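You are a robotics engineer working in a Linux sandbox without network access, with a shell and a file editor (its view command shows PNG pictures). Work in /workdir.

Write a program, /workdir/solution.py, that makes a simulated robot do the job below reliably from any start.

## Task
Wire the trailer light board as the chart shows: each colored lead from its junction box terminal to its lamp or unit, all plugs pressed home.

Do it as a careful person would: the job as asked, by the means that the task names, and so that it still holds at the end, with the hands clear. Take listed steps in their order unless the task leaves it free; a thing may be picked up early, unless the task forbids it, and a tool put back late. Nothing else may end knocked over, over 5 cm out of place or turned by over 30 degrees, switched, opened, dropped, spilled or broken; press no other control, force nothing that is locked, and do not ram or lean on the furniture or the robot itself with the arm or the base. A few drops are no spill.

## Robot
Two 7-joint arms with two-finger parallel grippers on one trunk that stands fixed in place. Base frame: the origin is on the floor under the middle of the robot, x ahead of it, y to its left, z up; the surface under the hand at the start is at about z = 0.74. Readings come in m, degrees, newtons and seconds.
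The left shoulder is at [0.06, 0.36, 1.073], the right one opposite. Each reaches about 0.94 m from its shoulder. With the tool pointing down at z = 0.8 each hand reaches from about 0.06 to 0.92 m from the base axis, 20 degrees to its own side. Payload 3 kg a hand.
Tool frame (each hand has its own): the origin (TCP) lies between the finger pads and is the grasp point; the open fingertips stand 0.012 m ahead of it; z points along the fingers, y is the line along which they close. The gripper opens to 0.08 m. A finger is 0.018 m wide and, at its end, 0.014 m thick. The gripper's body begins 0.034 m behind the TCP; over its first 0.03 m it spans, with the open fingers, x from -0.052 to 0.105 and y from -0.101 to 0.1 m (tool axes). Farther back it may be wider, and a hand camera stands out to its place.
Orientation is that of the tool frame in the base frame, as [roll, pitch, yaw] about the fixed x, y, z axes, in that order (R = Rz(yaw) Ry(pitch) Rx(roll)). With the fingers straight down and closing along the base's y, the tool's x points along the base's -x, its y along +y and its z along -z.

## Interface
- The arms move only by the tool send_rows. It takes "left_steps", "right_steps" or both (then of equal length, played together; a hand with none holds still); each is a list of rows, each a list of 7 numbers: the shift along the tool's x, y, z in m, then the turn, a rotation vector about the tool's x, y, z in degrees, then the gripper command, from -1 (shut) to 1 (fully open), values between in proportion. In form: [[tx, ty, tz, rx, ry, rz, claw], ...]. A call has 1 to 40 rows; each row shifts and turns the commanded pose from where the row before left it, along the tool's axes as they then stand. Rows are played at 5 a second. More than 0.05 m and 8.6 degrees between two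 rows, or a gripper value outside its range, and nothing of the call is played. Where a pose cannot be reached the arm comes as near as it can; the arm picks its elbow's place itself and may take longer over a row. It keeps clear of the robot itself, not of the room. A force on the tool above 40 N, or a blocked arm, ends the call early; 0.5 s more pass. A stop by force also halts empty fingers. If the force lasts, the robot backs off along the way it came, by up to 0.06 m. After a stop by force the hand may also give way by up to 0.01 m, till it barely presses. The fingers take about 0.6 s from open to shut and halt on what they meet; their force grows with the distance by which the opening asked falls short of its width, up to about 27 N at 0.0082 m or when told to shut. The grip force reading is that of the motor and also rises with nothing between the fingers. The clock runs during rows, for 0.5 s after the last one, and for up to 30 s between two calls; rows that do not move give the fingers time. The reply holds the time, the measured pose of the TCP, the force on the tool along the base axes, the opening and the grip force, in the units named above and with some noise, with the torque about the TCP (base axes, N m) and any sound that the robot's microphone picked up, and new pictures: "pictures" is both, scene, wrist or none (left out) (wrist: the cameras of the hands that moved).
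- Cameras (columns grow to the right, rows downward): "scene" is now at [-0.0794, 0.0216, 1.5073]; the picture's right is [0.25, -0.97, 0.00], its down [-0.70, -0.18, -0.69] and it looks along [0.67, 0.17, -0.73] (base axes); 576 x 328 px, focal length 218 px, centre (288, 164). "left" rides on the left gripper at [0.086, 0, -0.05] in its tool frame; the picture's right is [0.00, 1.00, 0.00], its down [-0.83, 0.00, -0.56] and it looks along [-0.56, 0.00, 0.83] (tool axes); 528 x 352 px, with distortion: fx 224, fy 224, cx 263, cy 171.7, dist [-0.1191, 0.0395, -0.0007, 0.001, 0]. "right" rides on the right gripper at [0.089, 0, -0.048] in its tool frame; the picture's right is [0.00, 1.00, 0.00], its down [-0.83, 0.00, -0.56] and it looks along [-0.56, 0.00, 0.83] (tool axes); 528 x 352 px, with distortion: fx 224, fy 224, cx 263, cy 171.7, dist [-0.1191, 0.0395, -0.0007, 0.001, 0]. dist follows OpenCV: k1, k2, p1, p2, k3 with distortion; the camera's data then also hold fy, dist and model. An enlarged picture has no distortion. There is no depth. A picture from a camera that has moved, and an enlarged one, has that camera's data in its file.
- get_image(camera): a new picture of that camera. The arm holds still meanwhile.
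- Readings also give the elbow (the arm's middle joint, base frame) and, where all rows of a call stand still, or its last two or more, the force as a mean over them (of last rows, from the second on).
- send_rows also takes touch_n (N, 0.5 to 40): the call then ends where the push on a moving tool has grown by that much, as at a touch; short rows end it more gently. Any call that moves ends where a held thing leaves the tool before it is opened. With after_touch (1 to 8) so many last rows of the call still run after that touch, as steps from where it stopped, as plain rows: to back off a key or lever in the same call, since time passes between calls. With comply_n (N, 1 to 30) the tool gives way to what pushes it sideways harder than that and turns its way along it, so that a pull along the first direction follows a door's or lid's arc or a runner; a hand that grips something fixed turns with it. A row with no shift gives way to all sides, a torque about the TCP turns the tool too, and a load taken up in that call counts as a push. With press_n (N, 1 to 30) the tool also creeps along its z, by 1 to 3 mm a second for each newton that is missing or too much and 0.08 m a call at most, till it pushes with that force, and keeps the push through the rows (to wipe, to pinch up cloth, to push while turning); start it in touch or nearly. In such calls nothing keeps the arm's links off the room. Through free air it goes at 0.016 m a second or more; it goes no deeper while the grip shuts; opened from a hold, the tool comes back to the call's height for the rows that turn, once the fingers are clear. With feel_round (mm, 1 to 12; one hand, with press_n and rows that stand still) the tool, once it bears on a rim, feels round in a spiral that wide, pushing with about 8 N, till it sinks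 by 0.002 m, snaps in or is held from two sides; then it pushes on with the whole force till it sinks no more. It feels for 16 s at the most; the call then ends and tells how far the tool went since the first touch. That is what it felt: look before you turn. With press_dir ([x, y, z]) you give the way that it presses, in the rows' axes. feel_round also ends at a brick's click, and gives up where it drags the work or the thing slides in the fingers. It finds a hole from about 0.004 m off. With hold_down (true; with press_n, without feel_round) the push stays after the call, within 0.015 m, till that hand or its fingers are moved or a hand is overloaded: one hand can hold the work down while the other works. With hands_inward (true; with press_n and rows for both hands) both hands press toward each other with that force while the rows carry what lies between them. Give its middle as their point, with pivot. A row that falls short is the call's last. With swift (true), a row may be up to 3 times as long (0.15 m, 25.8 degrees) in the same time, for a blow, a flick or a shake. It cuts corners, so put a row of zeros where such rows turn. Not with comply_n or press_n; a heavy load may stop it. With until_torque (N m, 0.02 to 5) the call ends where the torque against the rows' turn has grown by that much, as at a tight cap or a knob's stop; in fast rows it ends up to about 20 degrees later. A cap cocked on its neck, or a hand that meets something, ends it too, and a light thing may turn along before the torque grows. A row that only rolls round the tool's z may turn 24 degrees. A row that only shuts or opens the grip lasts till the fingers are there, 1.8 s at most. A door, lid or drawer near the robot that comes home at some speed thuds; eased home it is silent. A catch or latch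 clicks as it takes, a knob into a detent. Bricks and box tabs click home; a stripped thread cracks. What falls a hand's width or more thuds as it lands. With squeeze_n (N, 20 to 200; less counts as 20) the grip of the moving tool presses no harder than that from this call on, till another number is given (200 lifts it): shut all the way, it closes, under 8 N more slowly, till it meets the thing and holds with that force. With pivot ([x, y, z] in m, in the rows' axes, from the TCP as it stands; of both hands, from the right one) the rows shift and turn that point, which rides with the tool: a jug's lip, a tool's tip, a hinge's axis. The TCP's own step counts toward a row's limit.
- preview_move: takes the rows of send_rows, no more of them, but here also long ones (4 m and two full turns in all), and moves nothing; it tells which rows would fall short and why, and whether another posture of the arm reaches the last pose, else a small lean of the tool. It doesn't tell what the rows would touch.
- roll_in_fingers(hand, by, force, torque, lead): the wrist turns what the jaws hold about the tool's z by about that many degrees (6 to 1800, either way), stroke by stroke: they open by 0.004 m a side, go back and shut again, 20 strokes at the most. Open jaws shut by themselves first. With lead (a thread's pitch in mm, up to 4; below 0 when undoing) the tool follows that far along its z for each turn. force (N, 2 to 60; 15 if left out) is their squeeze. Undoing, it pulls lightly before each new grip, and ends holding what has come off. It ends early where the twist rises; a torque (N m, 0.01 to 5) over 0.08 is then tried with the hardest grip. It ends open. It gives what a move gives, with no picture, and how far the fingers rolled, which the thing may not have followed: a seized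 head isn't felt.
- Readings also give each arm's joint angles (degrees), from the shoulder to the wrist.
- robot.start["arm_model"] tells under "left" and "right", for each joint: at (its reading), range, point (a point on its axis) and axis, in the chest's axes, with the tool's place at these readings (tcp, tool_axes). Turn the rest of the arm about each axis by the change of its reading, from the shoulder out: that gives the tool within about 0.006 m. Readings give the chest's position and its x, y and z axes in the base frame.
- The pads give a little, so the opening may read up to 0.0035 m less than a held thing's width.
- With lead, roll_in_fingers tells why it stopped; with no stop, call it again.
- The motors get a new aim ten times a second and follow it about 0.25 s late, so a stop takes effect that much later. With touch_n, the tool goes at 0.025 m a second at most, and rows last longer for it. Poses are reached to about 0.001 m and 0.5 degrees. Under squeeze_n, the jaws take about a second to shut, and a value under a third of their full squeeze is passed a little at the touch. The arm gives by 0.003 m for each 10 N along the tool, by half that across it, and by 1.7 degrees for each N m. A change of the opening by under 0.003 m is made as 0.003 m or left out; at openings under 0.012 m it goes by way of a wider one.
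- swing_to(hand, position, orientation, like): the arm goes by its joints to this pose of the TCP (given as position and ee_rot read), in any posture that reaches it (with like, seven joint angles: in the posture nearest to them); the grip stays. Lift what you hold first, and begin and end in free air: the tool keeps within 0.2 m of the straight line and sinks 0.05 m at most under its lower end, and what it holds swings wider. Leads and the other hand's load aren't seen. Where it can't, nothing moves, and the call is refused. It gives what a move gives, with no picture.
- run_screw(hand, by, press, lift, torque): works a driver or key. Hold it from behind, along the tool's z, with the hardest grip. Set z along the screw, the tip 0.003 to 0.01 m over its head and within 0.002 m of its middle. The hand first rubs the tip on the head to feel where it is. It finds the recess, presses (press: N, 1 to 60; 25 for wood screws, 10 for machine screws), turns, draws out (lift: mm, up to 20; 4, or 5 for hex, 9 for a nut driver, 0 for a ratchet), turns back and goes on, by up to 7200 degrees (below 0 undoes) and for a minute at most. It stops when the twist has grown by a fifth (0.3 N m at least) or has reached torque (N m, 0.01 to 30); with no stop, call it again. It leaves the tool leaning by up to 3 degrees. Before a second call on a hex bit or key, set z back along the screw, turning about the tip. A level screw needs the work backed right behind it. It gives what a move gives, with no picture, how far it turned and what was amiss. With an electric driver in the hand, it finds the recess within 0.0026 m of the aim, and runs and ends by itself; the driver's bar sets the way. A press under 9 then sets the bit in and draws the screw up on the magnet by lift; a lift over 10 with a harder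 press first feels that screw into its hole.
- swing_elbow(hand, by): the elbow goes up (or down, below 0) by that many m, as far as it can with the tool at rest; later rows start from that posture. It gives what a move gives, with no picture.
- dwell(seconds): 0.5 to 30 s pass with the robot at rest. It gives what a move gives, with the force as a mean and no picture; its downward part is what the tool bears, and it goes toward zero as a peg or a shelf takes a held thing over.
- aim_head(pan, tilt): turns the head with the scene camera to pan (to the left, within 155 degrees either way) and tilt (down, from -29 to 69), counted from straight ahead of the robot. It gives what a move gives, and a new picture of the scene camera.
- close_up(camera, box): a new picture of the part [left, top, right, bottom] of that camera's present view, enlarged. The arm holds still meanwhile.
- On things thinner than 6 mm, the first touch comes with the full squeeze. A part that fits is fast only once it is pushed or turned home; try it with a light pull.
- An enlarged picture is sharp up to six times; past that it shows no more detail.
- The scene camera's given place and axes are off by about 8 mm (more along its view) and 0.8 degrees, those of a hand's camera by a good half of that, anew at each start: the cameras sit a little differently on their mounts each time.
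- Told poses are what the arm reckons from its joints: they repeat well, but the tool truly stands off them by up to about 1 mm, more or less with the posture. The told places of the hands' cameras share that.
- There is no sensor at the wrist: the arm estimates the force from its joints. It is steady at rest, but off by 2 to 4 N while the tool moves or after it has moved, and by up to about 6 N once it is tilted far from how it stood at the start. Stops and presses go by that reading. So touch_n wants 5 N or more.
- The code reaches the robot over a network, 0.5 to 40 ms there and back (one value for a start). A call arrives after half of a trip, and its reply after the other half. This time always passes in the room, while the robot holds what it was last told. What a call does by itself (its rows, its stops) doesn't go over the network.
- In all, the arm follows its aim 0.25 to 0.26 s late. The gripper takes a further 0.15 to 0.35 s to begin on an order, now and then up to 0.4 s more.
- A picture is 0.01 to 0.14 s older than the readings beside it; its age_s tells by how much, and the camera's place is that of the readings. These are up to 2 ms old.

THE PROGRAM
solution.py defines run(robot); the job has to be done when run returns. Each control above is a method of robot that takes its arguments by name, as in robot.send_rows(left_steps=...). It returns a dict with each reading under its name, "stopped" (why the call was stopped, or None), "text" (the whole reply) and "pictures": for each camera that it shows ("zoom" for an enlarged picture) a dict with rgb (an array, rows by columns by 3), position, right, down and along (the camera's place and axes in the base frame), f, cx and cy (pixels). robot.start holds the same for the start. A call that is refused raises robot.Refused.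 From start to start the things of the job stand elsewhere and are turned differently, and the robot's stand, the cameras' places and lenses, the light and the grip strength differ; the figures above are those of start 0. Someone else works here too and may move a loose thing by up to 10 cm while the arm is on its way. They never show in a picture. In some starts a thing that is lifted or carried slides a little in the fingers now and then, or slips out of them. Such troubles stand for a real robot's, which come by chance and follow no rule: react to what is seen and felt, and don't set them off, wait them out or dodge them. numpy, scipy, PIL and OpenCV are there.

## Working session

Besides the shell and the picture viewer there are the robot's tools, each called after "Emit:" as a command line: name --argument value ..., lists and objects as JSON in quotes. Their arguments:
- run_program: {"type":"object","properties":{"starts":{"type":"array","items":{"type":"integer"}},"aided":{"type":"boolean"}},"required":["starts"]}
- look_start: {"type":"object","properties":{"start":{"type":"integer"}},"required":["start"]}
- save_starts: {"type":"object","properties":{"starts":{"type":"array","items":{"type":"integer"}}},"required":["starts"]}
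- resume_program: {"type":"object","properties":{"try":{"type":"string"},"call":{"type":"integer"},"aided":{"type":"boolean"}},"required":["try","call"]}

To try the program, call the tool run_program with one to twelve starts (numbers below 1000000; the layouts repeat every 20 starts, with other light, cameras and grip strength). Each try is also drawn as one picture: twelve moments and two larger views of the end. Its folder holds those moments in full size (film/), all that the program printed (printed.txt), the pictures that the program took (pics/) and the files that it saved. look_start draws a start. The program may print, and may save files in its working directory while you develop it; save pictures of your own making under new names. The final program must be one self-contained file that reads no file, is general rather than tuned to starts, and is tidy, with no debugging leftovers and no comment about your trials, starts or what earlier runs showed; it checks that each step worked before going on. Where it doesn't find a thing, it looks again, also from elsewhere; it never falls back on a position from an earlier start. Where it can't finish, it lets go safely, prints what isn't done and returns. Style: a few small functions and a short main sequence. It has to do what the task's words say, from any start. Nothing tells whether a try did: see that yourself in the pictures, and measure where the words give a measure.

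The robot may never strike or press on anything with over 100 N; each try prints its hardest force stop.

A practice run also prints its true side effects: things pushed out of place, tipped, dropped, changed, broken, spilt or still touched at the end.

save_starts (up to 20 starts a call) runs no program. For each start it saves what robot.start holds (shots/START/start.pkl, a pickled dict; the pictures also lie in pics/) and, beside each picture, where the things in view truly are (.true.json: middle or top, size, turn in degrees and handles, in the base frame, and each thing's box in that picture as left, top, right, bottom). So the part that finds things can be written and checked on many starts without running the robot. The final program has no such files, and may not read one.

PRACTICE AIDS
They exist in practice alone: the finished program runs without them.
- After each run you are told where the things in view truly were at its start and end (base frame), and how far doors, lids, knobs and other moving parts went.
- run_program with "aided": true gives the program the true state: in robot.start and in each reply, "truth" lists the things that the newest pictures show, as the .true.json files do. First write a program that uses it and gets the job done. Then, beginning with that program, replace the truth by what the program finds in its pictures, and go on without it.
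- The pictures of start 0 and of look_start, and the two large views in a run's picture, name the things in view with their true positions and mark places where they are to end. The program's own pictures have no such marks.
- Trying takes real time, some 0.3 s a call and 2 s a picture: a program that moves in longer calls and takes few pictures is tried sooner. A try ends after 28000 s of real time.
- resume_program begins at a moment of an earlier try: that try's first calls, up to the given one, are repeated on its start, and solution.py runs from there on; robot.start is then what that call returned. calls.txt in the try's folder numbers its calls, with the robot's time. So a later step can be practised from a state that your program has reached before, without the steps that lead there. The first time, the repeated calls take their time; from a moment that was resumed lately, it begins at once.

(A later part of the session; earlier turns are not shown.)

Emit:
run_program --starts '[0]' --aided true

```text
start 0: the program crashed; ended at 4 s after 5 calls; force stops 0; side effects: none; picture: runs/002_start0/film.png
truly, at the start (base frame, m): yellow lead middle [0.65, -0.148, 0.743]; yellow plug middle [0.653, -0.017, 0.747], turned 2.0 degrees; yellow plug middle [0.647, -0.278, 0.747], turned 175.0 degrees; white lead middle [0.493, 0.504, 0.743]; white plug middle [0.486, 0.635, 0.747], turned 4.0 degrees; white plug middle [0.499, 0.373, 0.747], turned -178.0 degrees; blue lead middle [0.525, -0.095, 0.743]; blue plug middle [0.496, 0.032, 0.747], turned 16.0 degrees; blue plug middle [0.555, -0.222, 0.747], turned -170.0 degrees; brown lead middle [0.734, 0.503, 0.743]; brown plug middle [0.732, 0.633, 0.747], turned 1.0 degrees; brown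 plug middle [0.734, 0.372, 0.747], turned 180.0 degrees; purple lead middle [0.739, -0.164, 0.743]; purple plug middle [0.762, -0.035, 0.747], turned -7.0 degrees; purple plug middle [0.717, -0.293, 0.747], turned 167.0 degrees; green lead middle [0.633, 0.559, 0.743]
truly, at the end (base frame, m): yellow lead middle [0.65, -0.148, 0.743]; yellow plug middle [0.653, -0.017, 0.747], turned 2.0 degrees; yellow plug middle [0.647, -0.278, 0.747], turned 175.0 degrees; white lead middle [0.493, 0.504, 0.743]; white plug middle [0.499, 0.373, 0.747], turned -178.0 degrees; blue lead middle [0.525, -0.095, 0.743]; blue plug middle [0.496, 0.032, 0.747], turned 16.0 degrees; blue plug middle [0.555, -0.222, 0.747], turned -170.0 degrees; brown lead middle [0.734, 0.503, 0.743]; brown plug middle [0.734, 0.372, 0.747], turned 180.0 degrees; purple lead middle [0.739, -0.164, 0.743]; purple plug middle [0.762, -0.035, 0.747], turned -7.0 degrees; purple plug middle [0.717, -0.293, 0.747], turned 167.0 degrees; green lead middle [0.633, 0.559, 0.743]; green plug middle [0.621, 0.428, 0.747], turned 174.0 degrees; wiring chart middle [0.934, 0.124, 0.873], turned -92.0 degrees
, 0.014, 0.048], 'yaw': 1.0, 'tilt': 90, 'foot_top_z': [0.739, 0.755]}, {'name': 'brown plug', 'centre': [0.734, 0.372, 0.747], 'size': [0.014, 0.014, 0.048], 'yaw': 180.0, 'tilt': 90, 'foot_top_z': [0.739, 0.755]}, {'name': 'purple lead', 'centre': [0.739, -0.164, 0.743], 'corners': [[0.72, -0.271, 0.747], [0.72, -0.271, 0.747], [0.758, -0.057, 0.747], [0.758, -0.057, 0.747]], 'top_z': 0.747}, {'name': 'purple plug', 'centre': [0.762, -0.035, 0.747], 'size': [0.014, 0.014, 0.048], 'yaw': -7.0, 'tilt': 90, 'foot_top_z': [0.74, 0.754]}, {'name': 'purple plug', 'centre': [0.717, -0.293, 0.747], 'size': [0.014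, 0.014, 0.048], 'yaw': 167.0, 'tilt': 90, 'foot_top_z': [0.74, 0.754]}, {'name': 'green lead', 'centre': [0.633, 0.559, 0.743], 'corners': [[0.623, 0.45, 0.747], [0.623, 0.45, 0.747], [0.642, 0.667, 0.747], [0.642, 0.667, 0.747]], 'top_z': 0.747}]
5.47 times; it has an f, cx and cy of its own
time_s: 3.7
left_position: [0.6598, 0.1699, 0.9204]
left_ee_rot: [179.5, -33.8, -179.7]
left_ft_force: [0.0, 0.0, -1.3]
left_wrist_torque: [0.18, 0.09, -0.03]
left_opening: 0.08
left_grip_force: 0.1
left_joint angles: [10.4, 46.2, 6.6, 69.8, 4.0, 96.9, 15.9]
left_elbow: [0.338, 0.2991, 1.2319]
right_position: [0.5495, -0.2993, 1.0504]
right_ee_rot: [-180.0, 0.0, 180.0]
right_ft_force: [0.8, 0.6, 0.3]
right_wrist_torque: [0.28, 0.15, 0.12]
right_opening: 0.08
right_grip_force: 0.0
right_joint angles: [9.6, -7.9, -2.5, 130.8, -0.4, 57.0, 7.4]
right_elbow: [0.0982, -0.357, 1.3971]
left joints allow a turn about the tool's z of: [240.0, -110.0]
chest position: [-0.0005, 0.0002, 1.073]
chest axes: [[1.0, -0.0001, 0.0003], [0.0001, 1.0, -0.0001], [-0.0003, 0.0001, 1.0]]
head pan, tilt: [14.3, 46.5]
{'position': array([0.6156, 0.169 , 1.0093]), 'right': array([-8.0e-04,  1.0e+00,  6.5e-03]), 'down': array([1.0e+00, 7.0e-04, 6.1e-03]), 'along': array([ 0.0061,  0.0065, -1.    ]), 'f': 407.3, 'cx': 260.5, 'cy': 259.6, 'age_s': 0.049} (354, 528, 3)
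Traceback (most recent call last):
  File "solution.py", line 31, in run
    p, R = pose(r, 'left')
           ~~~~^^^^^^^^^^^
  File "solution.py", line 5, in pose
    return np.array(r[h+'_position']), Rot.from_euler('xyz', r[h+'_ee_rot'], degrees=True)
                    ~^^^^^^^^^^^^^^^
KeyError: 'left_position'
```

View /workdir/view/leads.png

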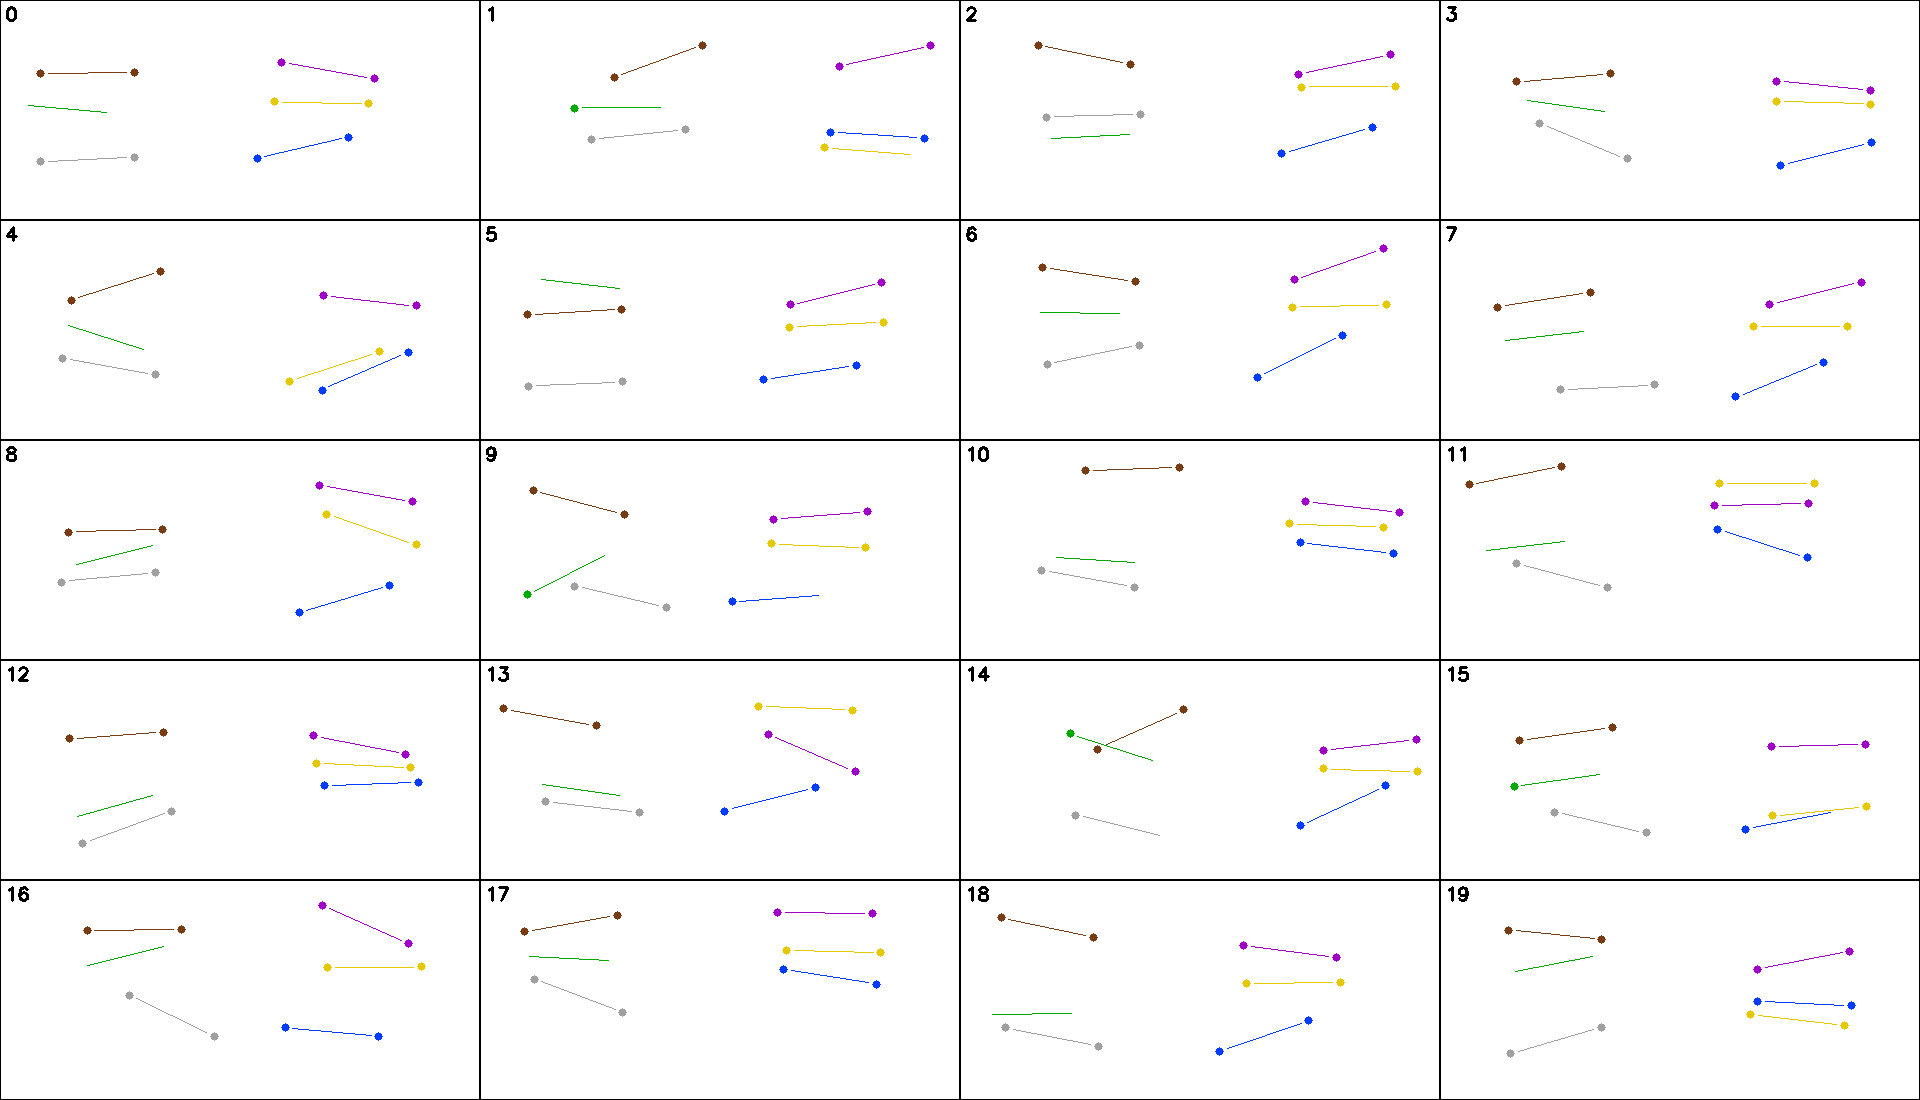

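```bash
cd /workdir; ls -R runs/002_start0; cat runs/002_start0/calls.txt; cat > mont.py <<'EOF'
import sys, cv2, numpy as np
def mont(files, out, cols=2, scale=1.0, label=True):
    ims=[cv2.imread(f) if isinstance(f,str) else f for f in files]
    ims=[cv2.resize(i,None,fx=scale,fy=scale,interpolation=cv2.INTER_CUBIC if scale>1 else cv2.INTER_AREA) for i in ims]
    H=max(i.shape[0] for i in ims); W=max(i.shape[1] for i in ims)
    rows=(len(ims)+cols-1)//cols
    M=np.zeros((rows*H,cols*W,3),np.uint8)
    for k,i in enumerate(ims):
        if label and isinstance(files[k],str):
            cv2.putText(i,files[k].split('/')[-1][:-4],(3,14),0,0.5,(0,255,255),1)
        M[k//cols*H:k//cols*H+i.shape[0],k%cols*W:k%cols*W+i.shape[1]]=i
    cv2.imwrite(out,M)
if __name__=='__main__':
    mont(sys.argv[4:],sys.argv[1],int(sys.argv[2]),float(sys.argv[3]))
EOF
python3 mont.py view/a.png 2 1.5 runs/002_start0/pics/00[1-9]*.png
```

```text
runs/002_start0:
calls.txt
film
film.png
pics
printed.txt
solution.py

runs/002_start0/film:
00_0s.png
01_0s.png
02_0s.png
03_4s.png
04_4s.png
05_4s.png
06_4s.png
07_4s.png
08_4s.png
09_4s.png
10_4s.png
11_4s.png

runs/002_start0/pics:
000_left.json
000_left.png
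000_right.json
000_right.png
000_scene.json
000_scene.png
002_zoom.json
002_zoom.png
003_zoom.json
003_zoom.png
004_left.json
004_left.png
004_scene.json
004_scene.png
005_zoom.json
005_zoom.png
1 1.9 s send_rows
2 1.9 s close_up
3 2.0 s close_up
4 3.7 s send_rows
5 3.7 s close_up
```

View /workdir/view/a.png

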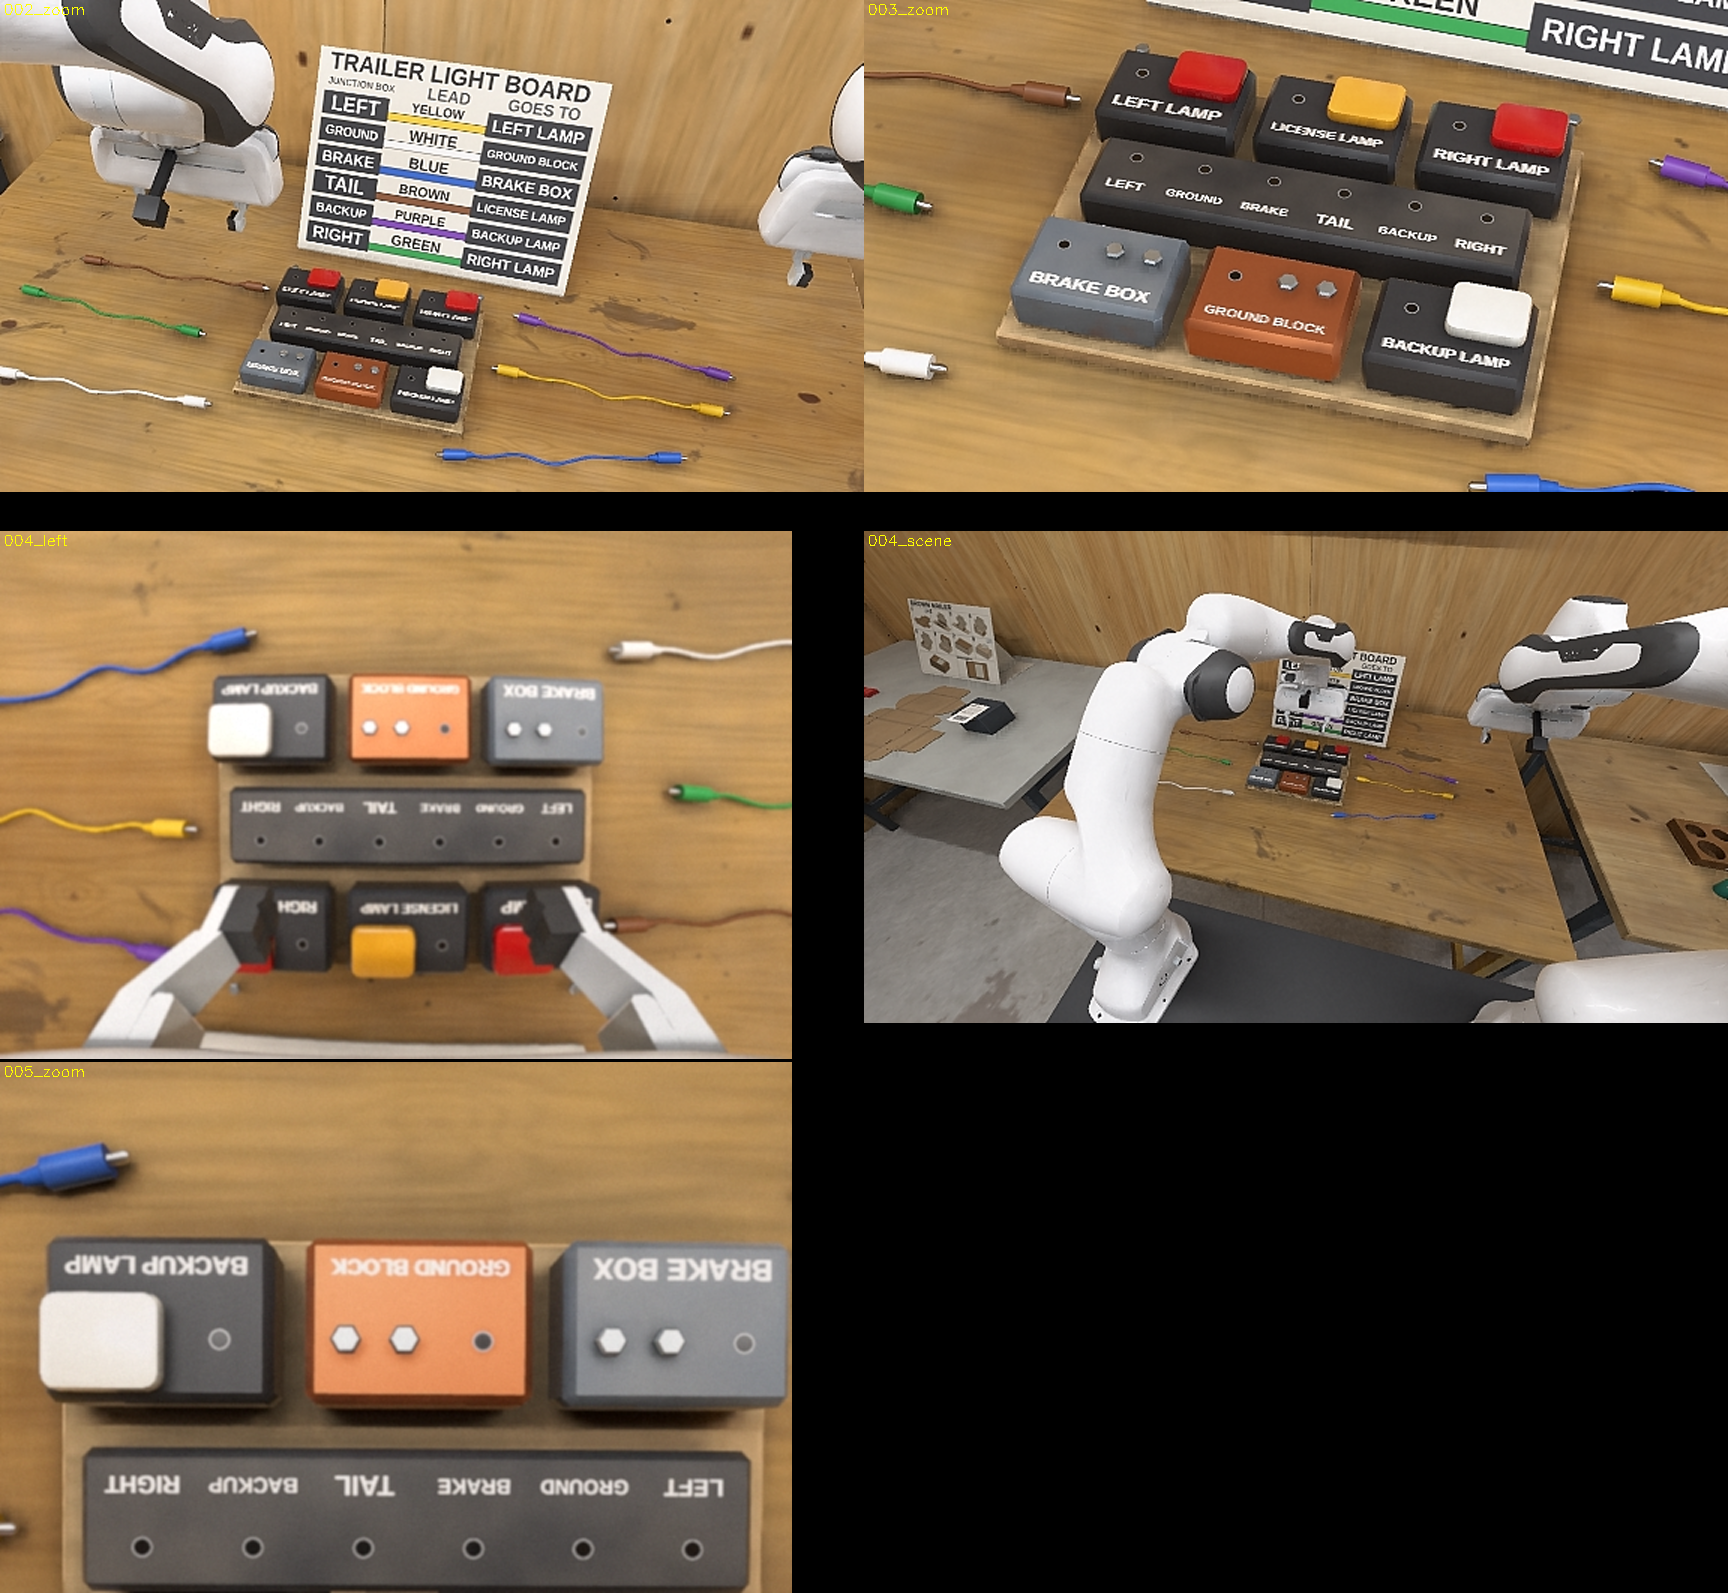

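```bash
cd /workdir; cat > base.py <<'EOF'
import numpy as np, cv2, pickle
from scipy.spatial.transform import Rotation as Rot
np.set_printoptions(precision=4, suppress=True)
DOWN = Rot.from_matrix([[-1,0,0],[0,1,0],[0,0,-1]])
def ori(yaw, tilt):
    return Rot.from_euler('z', yaw, degrees=True)*DOWN*Rot.from_euler('y', tilt, degrees=True)
def rows_to(p, R, p2, R2, claw, step=0.045, n=None):
    p2=np.array(p2,float)
    if n is None:
        n = int(max(1, np.ceil(np.linalg.norm(p2-p)/step), np.ceil(np.degrees((R.inv()*R2).magnitude())/8)))
    rv = (R.inv()*R2).as_rotvec()/n
    rows = []
    Rc = R
    for i in range(n):
        rows.append(list(Rc.inv().apply((p2-p)/n)) + list(np.degrees(rv)) + [claw])
        Rc = Rc*Rot.from_rotvec(rv)
    return [[float(v) for v in row] for row in rows]
class Bot:
    def __init__(s, robot):
        s.robot=robot; s.r=dict(robot.start); s.claw={h:s.r[h+'_opening']/0.04-1 for h in ('left','right')}
    def up(s, r):
        s.r.update(r); return r
    def pose(s,h):
        return np.array(s.r[h+'_position']), Rot.from_euler('xyz', s.r[h+'_ee_rot'], degrees=True)
    def go(s,h,p2=None,R2=None,gap=None,step=0.045,n=None,hold=0,**kw):
        p,R=s.pose(h)
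        if gap is not None: s.claw[h]=float(np.clip(gap/0.04-1,-1,1))
        rows=rows_to(p,R,p if p2 is None else p2,R if R2 is None else R2,s.claw[h],step,n)+[[0,0,0,0,0,0,s.claw[h]]]*hold
        return s.up(s.robot.send_rows(**{h+'_steps':rows},**kw))
    def show(s,h,tag=''):
        r=s.r
        print(tag,'t',r['time_s'],r[h+'_position'],r[h+'_ee_rot'],'F',r[h+'_ft_force'],'T',r[h+'_wrist_torque'],'open',r[h+'_opening'],r[h+'_grip_force'],'q',r[h+'_joint angles'],'stop',r['stopped'])
        extra=[l for l in r['text'].split('\n') if not l.startswith(('left','right','time_s','chest','head'))]
        if extra: print('    ',extra)
    def zoom(s,cam,pt,half):
        c=s.r['pictures'].get(cam) if cam=='scene' else None
        c=s.cam(cam)
        d=np.array(pt)-c['position']; z=d@c['along']
        u=c['cx']+c['f']*(d@c['right'])/z; v=c['cy']+c['f']*(d@c['down'])/z; w=c['f']*half/z
        H,W=c['rgb'].shape[:2]
        box=[int(max(0,u-w)),int(max(0,v-w*H/W)),int(min(W,u+w)),int(min(H,v+w*H/W))]
        return s.robot.close_up(camera=cam,box=box)['pictures']['zoom']
    def cam(s,cam):
        if cam=='scene' and 'scene' in s.robot.start['pictures']: return s.robot.start['pictures']['scene']
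        return s.robot.get_image(camera=cam)['pictures'][cam]
EOF
cat > exp.py <<'EOF'
def run(robot):
    b=Bot(robot); h='left'
    b.go('right',[0.5,-0.3,1.05])
    P=np.array([0.40,0.15,0.0])
    for tilt in [0,-15,-25,-35,-45,-60,20,35,45,55,65,75]:
        yaw = -90 if tilt<=0 else 90
        if tilt==20: b.go(h,P+[0,0,0.95],ori(0,0))
        b.go(h,P+[0,0,0.86],ori(yaw,tilt),gap=0.014)
        b.show(h,f'above {tilt}')
        b.go(h,P+[0,0,0.72],ori(yaw,tilt),touch_n=6,step=0.02)
        b.show(h,f'TILT {tilt}')
        if tilt in (0,-45,45,65): b.zoom('scene',b.pose(h)[0]+[0,0.03,0.06],0.2)
        b.go(h,P+[0,0,0.86])
EOF
cat base.py exp.py > solution.py
```

```text
(no output)
```

Emit:
run_program --starts '[0]'

```text
start 0: the program ran to its end; ended at 92 s after 42 calls; force stops 7, the hardest at 63 N; side effects: none; picture: runs/003_start0/film.png
truly, at the start (base frame, m): yellow lead middle [0.65, -0.148, 0.743]; yellow plug middle [0.653, -0.017, 0.747], turned 2.0 degrees; yellow plug middle [0.647, -0.278, 0.747], turned 175.0 degrees; white lead middle [0.493, 0.504, 0.743]; white plug middle [0.486, 0.635, 0.747], turned 4.0 degrees; white plug middle [0.499, 0.373, 0.747], turned -178.0 degrees; blue lead middle [0.525, -0.095, 0.743]; blue plug middle [0.496, 0.032, 0.747], turned 16.0 degrees; blue plug middle [0.555, -0.222, 0.747], turned -170.0 degrees; brown lead middle [0.734, 0.503, 0.743]; brown plug middle [0.732, 0.633, 0.747], turned 1.0 degrees; brown plug middle [0.734, 0.372, 0.747], turned 180.0 degrees; purple lead middle [0.739, -0.164, 0.743]; purple plug middle [0.762, -0.035, 0.747], turned -7.0 degrees; purple plug middle [0.717, -0.293, 0.747], turned 167.0 degrees; green lead middle [0.633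, 0.559, 0.743]
truly, at the end (base frame, m): yellow lead middle [0.65, -0.148, 0.743]; yellow plug middle [0.653, -0.017, 0.747], turned 2.0 degrees; yellow plug middle [0.647, -0.278, 0.747], turned 175.0 degrees; white lead middle [0.493, 0.504, 0.743]; white plug middle [0.486, 0.635, 0.747], turned 4.0 degrees; white plug middle [0.499, 0.373, 0.747], turned -178.0 degrees; blue lead middle [0.525, -0.095, 0.743]; blue plug middle [0.496, 0.032, 0.747], turned 16.0 degrees; blue plug middle [0.555, -0.222, 0.747], turned -170.0 degrees; brown lead middle [0.734, 0.503, 0.743]; brown plug middle [0.732, 0.633, 0.747], turned 1.0 degrees; brown plug middle [0.734, 0.372, 0.747], turned 180.0 degrees; purple lead middle [0.739, -0.164, 0.743]; purple plug middle [0.762, -0.035, 0.747], turned -7.0 degrees; purple plug middle [0.717, -0.293, 0.747], turned 167.0 degrees; green lead middle [0.633, 0.559, 0.743]
sured one
     ['stops so far: 5, the hardest at 63 N', 'stopped in row 7 (left hand): the force on the tool passed its limit at 54 N (the readings are from after the stop); the commanded pose is now the measured one']
above 55 t 72.0 [0.4001, 0.1497, 0.86] [-179.7, -55.4, -90.0] F [2.2, 1.1, -1.0] T [0.04, 0.23, -0.31] open 0.0136 0.1 q [-25.4, 7.3, 40.9, 155.3, 90.2, 48.0, 23.2] stop None
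     ['stops so far: 5, the hardest at 63 N']
TILT 55 t 76.9 [0.3994, 0.1501, 0.7572] [180.0, -55.1, -90.2] F [0.7, 0.5, -0.2] T [0.16, 0.12, -0.16] open 0.0136 0.0 q [-22.0, 32.6, 34.9, 146.5, 93.5, 36.7, 5.5] stop stopped in row 7 (left hand): the force on the tool passed its limit at 40 N (the readings are from after the stop); the commanded pose is now the measured one
     ['stops so far: 6, the hardest at 63 N', 'stopped in row 7 (left hand): the force on the tool passed its limit at 40 N (the readings are from after the stop); the commanded pose is now the measured one']
above 65 t 78.9 [0.4, 0.1495, 0.86] [-179.8, -65.0, -90.4] F [0.9, 1.1, 0.4] T [0.18, 0.11, -0.38] open 0.0136 0.1 q [-28.7, 12.6, 38.7, 154.3, 89.4, 56.0, 17.3] stop None
     ['stops so far: 6, the hardest at 63 N']
TILT 65 t 83.3 [0.3992, 0.1503, 0.768] [-179.9, -64.9, -90.3] F [2.1, 2.1, 0.5] T [0.29, 0.22, -0.44] open 0.0136 0.1 q [-26.0, 34.4, 33.3, 146.5, 89.4, 46.7, 4.0] stop stopped in row 6 (left hand): the force on the tool passed its limit at 44 N (the readings are from after the stop); the commanded pose is now the measured one
     ['stops so far: 7, the hardest at 63 N', 'stopped in row 6 (left hand): the force on the tool passed its limit at 44 N (the readings are from after the stop); the commanded pose is now the measured one']
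above 75 t 86.9 [0.399, 0.1495, 0.8606] [-179.8, -75.0, -89.9] F [2.4, 1.4, -0.3] T [0.21, 0.09, -0.47] open 0.0136 0.1 q [-32.4, 19.1, 37.1, 153.1, 87.9, 63.5, 12.0] stop None
     ['stops so far: 7, the hardest at 63 N']
TILT 75 t 91.0 [0.3988, 0.1493, 0.7789] [-179.9, -75.0, -90.4] F [1.8, 0.3, -0.3] T [0.27, 0.14, -0.39] open 0.0136 0.0 q [-28.2, 37.5, 30.7, 145.4, 85.4, 57.0, 2.6] stop stopped in row 6 (left hand): the force on the tool changed by as much as was asked; the commanded pose now lies on the row's line, as far along as the tool got
     ['stops so far: 7, the hardest at 63 N', "stopped in row 6 (left hand): the force on the tool changed by as much as was asked; the commanded pose now lies on the row's line, as far along as the tool got"]
```

```bash
cd /workdir; grep -v "^ " runs/003_start0/printed.txt | cut -c1-235; python3 mont.py view/a.png 2 1.5 runs/003_start0/pics/*zoom.png
```

```text
above 0 t 5.7 [0.4003, 0.1494, 0.8599] [179.8, 0.0, 89.7] F [-0.5, 0.4, 0.4] T [-0.06, 0.06, 0.15] open 0.0136 0.1 q [18.6, 0.6, 13.0, 156.5, -0.7, 22.7, -58.1] stop None
TILT 0 t 10.8 [0.3994, 0.1509, 0.7525] [-179.9, 0.0, 90.1] F [0.1, -1.1, 1.2] T [0.03, -0.16, 0.23] open 0.0136 0.1 q [24.7, 22.2, 3.7, 152.6, -14.0, 5.4, -47.8] stop stopped in row 6 (left hand): the force on the tool passed its limit
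above -15 t 12.8 [0.4004, 0.1504, 0.8607] [-179.8, 14.9, 89.9] F [-0.9, 0.3, -0.5] T [-0.1, -0.16, 0.18] open 0.0136 0.1 q [15.9, 0.1, 17.3, 157.8, 42.7, 18.7, -97.2] stop None
TILT -15 t 17.9 [0.4003, 0.1505, 0.7543] [179.8, 15.1, 89.9] F [0.4, 1.0, 3.2] T [0.0, 0.15, -0.04] open 0.0138 0.3 q [9.1, 25.3, 27.2, 148.3, 70.9, 1.2, -127.7] stop stopped in row 7 (left hand): the force on the tool changed by as mu
above -25 t 20.0 [0.4001, 0.1503, 0.8597] [-179.8, 25.0, 90.4] F [0.0, -0.3, 0.6] T [0.18, -0.09, 0.07] open 0.0136 0.0 q [16.7, 0.6, 15.0, 156.4, 67.1, 22.8, -120.8] stop None
TILT -25 t 25.1 [0.4003, 0.1503, 0.7551] [-179.9, 24.8, 90.3] F [0.6, -0.4, 0.2] T [0.16, 0.21, -0.06] open 0.0136 0.1 q [15.8, 23.2, 16.6, 145.8, 94.1, 14.8, -151.9] stop stopped in row 6 (left hand): the force on the tool changed by 
above -35 t 27.1 [0.4004, 0.1501, 0.8607] [179.7, 35.3, 90.2] F [1.0, -0.6, 1.0] T [0.36, 0.06, -0.27] open 0.0136 0.1 q [13.7, 1.0, 13.4, 155.8, 81.6, 30.9, -137.9] stop None
TILT -35 t 32.1 [0.3999, 0.1497, 0.7554] [-180.0, 34.7, 89.8] F [0.7, 0.9, 3.3] T [0.1, 0.13, -0.14] open 0.0136 0.0 q [14.0, 22.9, 12.8, 146.4, 99.5, 26.6, -162.0] stop stopped in row 7 (left hand): the force on the tool passed its li
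above -45 t 34.2 [0.3996, 0.1495, 0.8608] [179.8, 45.1, 89.6] F [-0.1, 0.7, -1.7] T [0.07, 0.2, -0.03] open 0.0136 0.0 q [10.7, 2.5, 10.9, 155.6, 87.8, 40.8, -148.4] stop None
TILT -45 t 38.5 [0.4001, 0.1505, 0.7731] [179.9, 44.9, 89.7] F [0.3, 0.7, 0.0] T [-0.03, 0.04, -0.21] open 0.0136 0.0 q [10.6, 20.6, 10.3, 148.7, 98.8, 38.6, -165.4] stop stopped in row 6 (left hand): the force on the tool changed by a
above -60 t 40.5 [0.4007, 0.1496, 0.8605] [-179.8, 60.0, 90.3] F [1.0, 0.5, -0.5] T [0.2, 0.21, -0.4] open 0.0136 0.1 q [5.7, 7.4, 7.4, 154.9, 92.1, 56.7, -159.3] stop None
TILT -60 t 43.8 [0.4003, 0.1508, 0.7987] [-179.7, 59.3, 90.7] F [2.1, -0.3, -1.0] T [0.23, 0.21, -0.37] open 0.0136 0.1 q [5.8, 19.8, 7.1, 150.5, 96.6, 55.2, -168.7] stop stopped in row 4 (left hand): the force on the tool passed its l
above 20 t 50.7 [0.4006, 0.1492, 0.8602] [179.9, -20.1, -90.1] F [-0.2, 1.1, 0.4] T [0.04, -0.04, -0.09] open 0.0136 0.0 q [-11.9, 0.6, 44.9, 157.1, 56.2, 19.9, 69.9] stop None
TILT 20 t 55.8 [0.4002, 0.1497, 0.7546] [179.9, -20.0, -90.3] F [0.1, -0.8, 0.3] T [0.18, 0.01, 0.07] open 0.0136 0.0 q [-15.2, 32.1, 46.6, 150.9, 58.0, -5.4, 56.5] stop stopped in row 7 (left hand): the force on the tool changed by as
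above 35 t 57.9 [0.4008, 0.15, 0.8601] [-179.9, -34.9, -90.3] F [0.9, -0.1, -0.5] T [0.09, 0.0, -0.15] open 0.0136 0.1 q [-16.5, 1.6, 43.6, 155.7, 80.0, 30.0, 42.9] stop None
TILT 35 t 62.8 [0.3997, 0.1501, 0.7553] [180.0, -34.8, -89.7] F [0.4, 1.7, 0.6] T [0.04, 0.01, -0.09] open 0.0136 0.1 q [-14.4, 29.5, 39.9, 145.6, 97.0, 14.1, 14.3] stop stopped in row 7 (left hand): the force on the tool passed its li
above 45 t 65.0 [0.4004, 0.1496, 0.8603] [-179.8, -45.1, -90.4] F [1.4, -0.4, 1.2] T [0.27, 0.16, -0.11] open 0.0136 0.1 q [-21.2, 3.5, 42.7, 155.5, 86.9, 39.1, 31.7] stop None
TILT 45 t 69.9 [0.3994, 0.1505, 0.7554] [-180.0, -45.1, -89.8] F [1.4, 0.7, 0.8] T [0.26, 0.3, -0.11] open 0.0136 0.1 q [-18.4, 30.4, 37.5, 146.4, 96.8, 25.8, 8.6] stop stopped in row 7 (left hand): the force on the tool passed its lim
above 55 t 72.0 [0.4001, 0.1497, 0.86] [-179.7, -55.4, -90.0] F [2.2, 1.1, -1.0] T [0.04, 0.23, -0.31] open 0.0136 0.1 q [-25.4, 7.3, 40.9, 155.3, 90.2, 48.0, 23.2] stop None
TILT 55 t 76.9 [0.3994, 0.1501, 0.7572] [180.0, -55.1, -90.2] F [0.7, 0.5, -0.2] T [0.16, 0.12, -0.16] open 0.0136 0.0 q [-22.0, 32.6, 34.9, 146.5, 93.5, 36.7, 5.5] stop stopped in row 7 (left hand): the force on the tool passed its li
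above 65 t 78.9 [0.4, 0.1495, 0.86] [-179.8, -65.0, -90.4] F [0.9, 1.1, 0.4] T [0.18, 0.11, -0.38] open 0.0136 0.1 q [-28.7, 12.6, 38.7, 154.3, 89.4, 56.0, 17.3] stop None
TILT 65 t 83.3 [0.3992, 0.1503, 0.768] [-179.9, -64.9, -90.3] F [2.1, 2.1, 0.5] T [0.29, 0.22, -0.44] open 0.0136 0.1 q [-26.0, 34.4, 33.3, 146.5, 89.4, 46.7, 4.0] stop stopped in row 6 (left hand): the force on the tool passed its lim
above 75 t 86.9 [0.399, 0.1495, 0.8606] [-179.8, -75.0, -89.9] F [2.4, 1.4, -0.3] T [0.21, 0.09, -0.47] open 0.0136 0.1 q [-32.4, 19.1, 37.1, 153.1, 87.9, 63.5, 12.0] stop None
TILT 75 t 91.0 [0.3988, 0.1493, 0.7789] [-179.9, -75.0, -90.4] F [1.8, 0.3, -0.3] T [0.27, 0.14, -0.39] open 0.0136 0.0 q [-28.2, 37.5, 30.7, 145.4, 85.4, 57.0, 2.6] stop stopped in row 6 (left hand): the force on the tool changed by a
```

View /workdir/view/a.png

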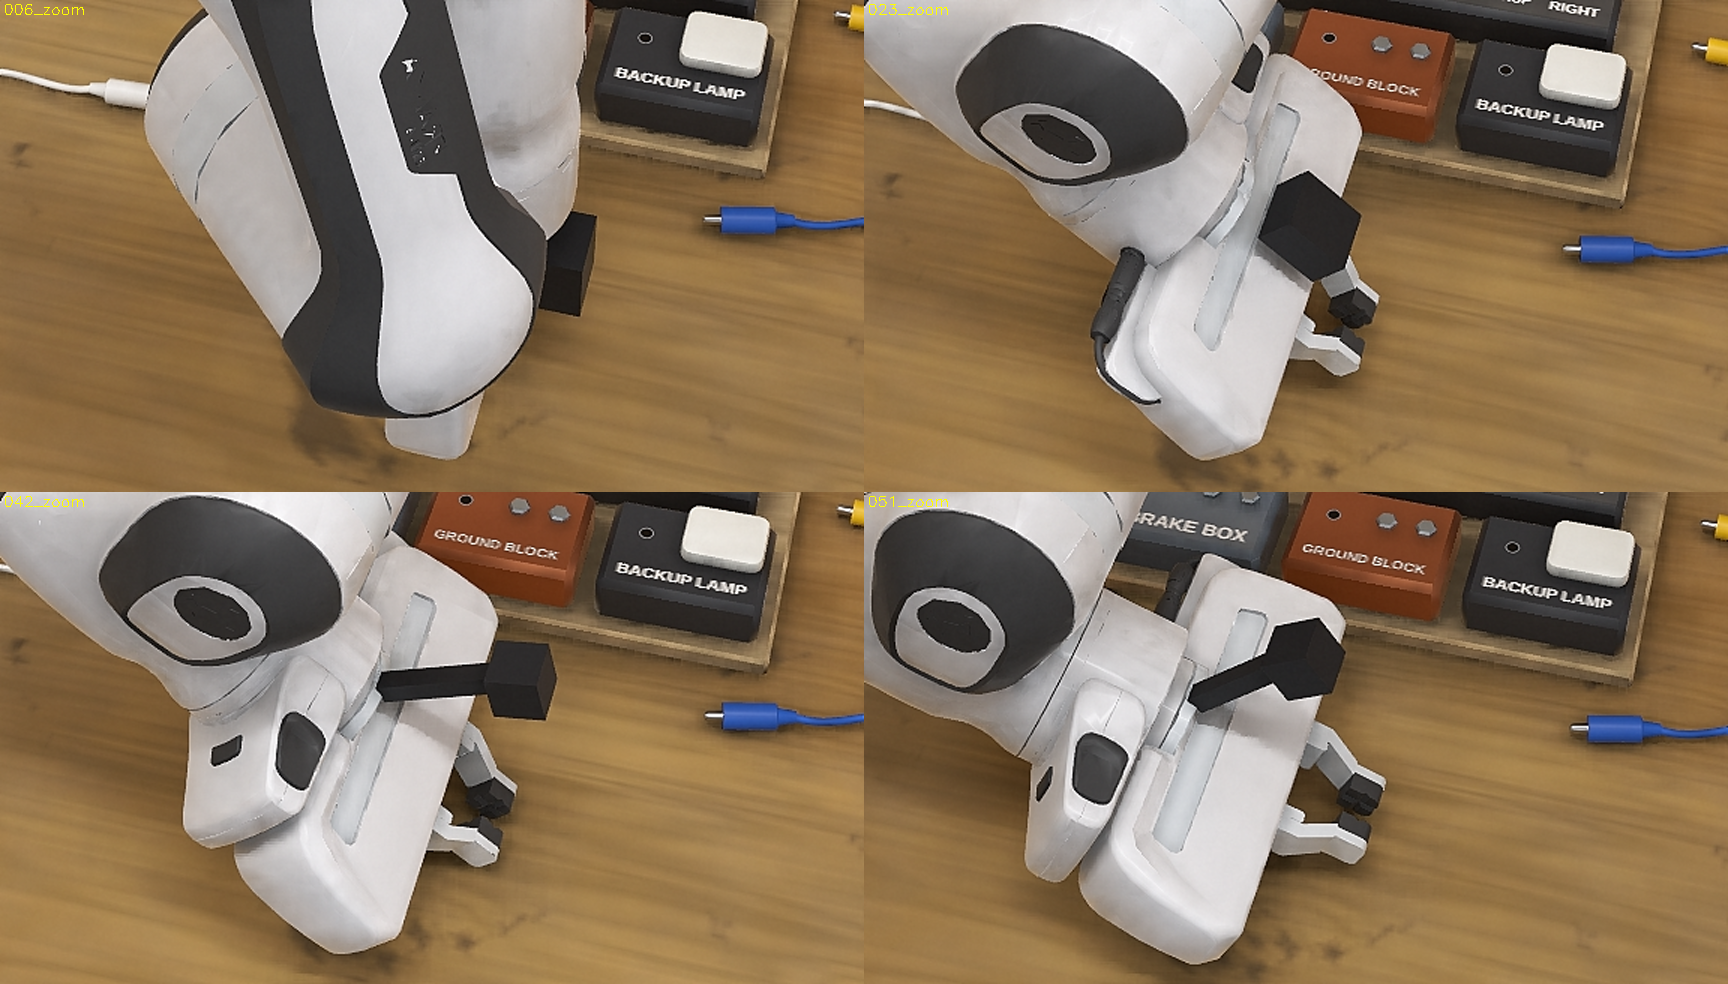

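```bash
cd /workdir; cat > exp.py <<'EOF'
def run(robot):
    b=Bot(robot); h='right'
    b.go('left',[0.45,0.45,1.05])
    c=np.array([0.496,0.032,0.747]); yaw=16
    R=ori(yaw+90,0)
    b.go(h,c+[0,0,0.07],R,gap=0.04,pictures='wrist')
    b.zoom(h,c,0.04)
    b.go(h,[c[0],c[1],0.7537],R,step=0.02,hold=1); b.show(h,'down')
    b.go(h,gap=0,hold=3,pictures='wrist'); b.show(h,'grip')
    b.go(h,[0.47,0.0,0.85],R,step=0.02); b.show(h,'lift')
    b.zoom('scene',[0.5,-0.08,0.8],0.2)
    b.go(h,[0.47,-0.05,0.95],R,step=0.02); b.show(h,'lift')
    b.zoom('scene',[0.5,-0.08,0.85],0.2)
    b.go(h,[0.47,-0.05,1.08],R,step=0.02); b.show(h,'lift')
    for i in range(4):
        b.zoom('scene',[0.47,-0.08,0.93],0.25)
        b.up(robot.dwell(seconds=0.5))
    b.go(h,[0.47,-0.05,1.1],ori(yaw+90,50),step=0.02); b.show(h,'tilt')
    b.zoom('scene',[0.47,-0.08,0.97],0.25)
    b.go(h,[0.47,-0.05,1.1],ori(yaw+90,-50),step=0.02); b.show(h,'tilt')
    b.zoom('scene',[0.47,-0.08,0.97],0.25)
    b.up(robot.dwell(seconds=3))
    b.zoom('scene',[0.47,-0.08,0.97],0.25)
EOF
cat base.py exp.py > solution.py
```

```text
(no output)
```

Emit:
run_program --starts '[0]'

```text
start 0: the program ran to its end; ended at 26 s after 25 calls; force stops 0; side effects: tl blue lead a is still touched; picture: runs/004_start0/film.png
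truly, at the start (base frame, m): yellow lead middle [0.65, -0.148, 0.743]; yellow plug middle [0.653, -0.017, 0.747], turned 2.0 degrees; yellow plug middle [0.647, -0.278, 0.747], turned 175.0 degrees; white lead middle [0.493, 0.504, 0.743]; white plug middle [0.486, 0.635, 0.747], turned 4.0 degrees; white plug middle [0.499, 0.373, 0.747], turned -178.0 degrees; blue lead middle [0.525, -0.095, 0.743]; blue plug middle [0.496, 0.032, 0.747], turned 16.0 degrees; blue plug middle [0.555, -0.222, 0.747], turned -170.0 degrees; brown lead middle [0.734, 0.503, 0.743]; brown plug middle [0.732, 0.633, 0.747], turned 1.0 degrees; brown plug middle [0.734, 0.372, 0.747], turned 180.0 degrees; purple lead middle [0.739, -0.164, 0.743]; purple plug middle [0.762, -0.035, 0.747], turned -7.0 degrees; purple plug middle [0.717, -0.293, 0.747], turned 167.0 degrees; green lead middle [0.633, 0.559, 0.743]
truly, at the end (base frame, m): yellow lead middle [0.65, -0.148, 0.743]; yellow plug middle [0.653, -0.017, 0.747], turned 2.0 degrees; yellow plug middle [0.647, -0.278, 0.747], turned 175.0 degrees; white lead middle [0.493, 0.504, 0.743]; white plug middle [0.486, 0.635, 0.747], turned 4.0 degrees; white plug middle [0.499, 0.373, 0.747], turned -178.0 degrees; blue lead middle [0.474, -0.062, 0.971]; blue plug middle [0.468, -0.042, 1.094], turned 97.0 degrees; blue plug middle [0.474, -0.062, 0.839], turned -77.0 degrees; brown lead middle [0.734, 0.503, 0.743]; brown plug middle [0.732, 0.633, 0.747], turned 1.0 degrees; brown plug middle [0.734, 0.372, 0.747], turned 180.0 degrees; purple lead middle [0.739, -0.164, 0.743]; purple plug middle [0.762, -0.035, 0.747], turned -7.0 degrees; purple plug middle [0.717, -0.293, 0.747], turned 167.0 degrees; green lead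 middle [0.633, 0.559, 0.743]
down t 6.2 [0.4949, 0.0331, 0.7639] [-178.2, 0.1, -74.4] F [-11.6, -6.9, 24.6] T [0.29, -1.04, -0.04] open 0.0376 0.0 q [23.3, 38.2, 17.2, 117.3, -25.7, 26.4, -45.6] stop None
grip t 7.9 [0.4967, 0.0321, 0.7561] [-179.7, 0.1, -74.1] F [-1.2, 0.3, 4.5] T [0.39, -0.2, 0.05] open 0.0126 27.0 q [22.5, 39.6, 17.9, 116.0, -24.9, 27.8, -47.2] stop None
lift t 9.6 [0.4699, -0.0003, 0.8487] [179.5, 0.1, -74.1] F [0.0, -0.5, -0.3] T [0.17, -0.01, 0.02] open 0.0126 27.3 q [14.8, 22.8, 25.5, 127.6, -17.2, 33.3, -52.8] stop None
lift t 11.3 [0.4702, -0.0494, 0.9501] [179.8, -0.3, -73.9] F [1.9, -0.5, 1.7] T [0.05, 0.11, 0.01] open 0.0126 27.2 q [7.1, 4.8, 30.1, 132.8, -3.8, 43.3, -66.2] stop None
lift t 13.3 [0.4696, -0.0495, 1.0806] [180.0, -0.1, -73.9] F [2.7, 2.4, -1.0] T [-0.07, 0.31, -0.01] open 0.0126 26.7 q [7.2, -7.0, 29.0, 124.1, 3.7, 62.1, -71.7] stop None
tilt t 19.4 [0.4701, -0.0501, 1.1008] [-179.5, -50.1, -74.5] F [-1.2, 5.0, 2.8] T [0.07, 0.02, -0.14] open 0.0126 27.0 q [17.5, 11.9, 37.9, 105.5, -43.5, 101.4, -43.1] stop None
tilt t 22.6 [0.47, -0.0504, 1.0995] [179.4, 50.5, -74.3] F [3.7, -0.9, 0.8] T [0.3, 0.31, 0.47] open 0.0126 27.0 q [8.9, -8.6, 13.1, 131.1, 59.0, 67.0, -113.8] stop None
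```

```bash
cd /workdir; d=$(ls -d runs/* | tail -1); python3 mont.py view/a.png 3 1.0 $(ls $d/pics/*.png | grep -v 000_ | grep -v 003_right)
```

```text
(no output)
```

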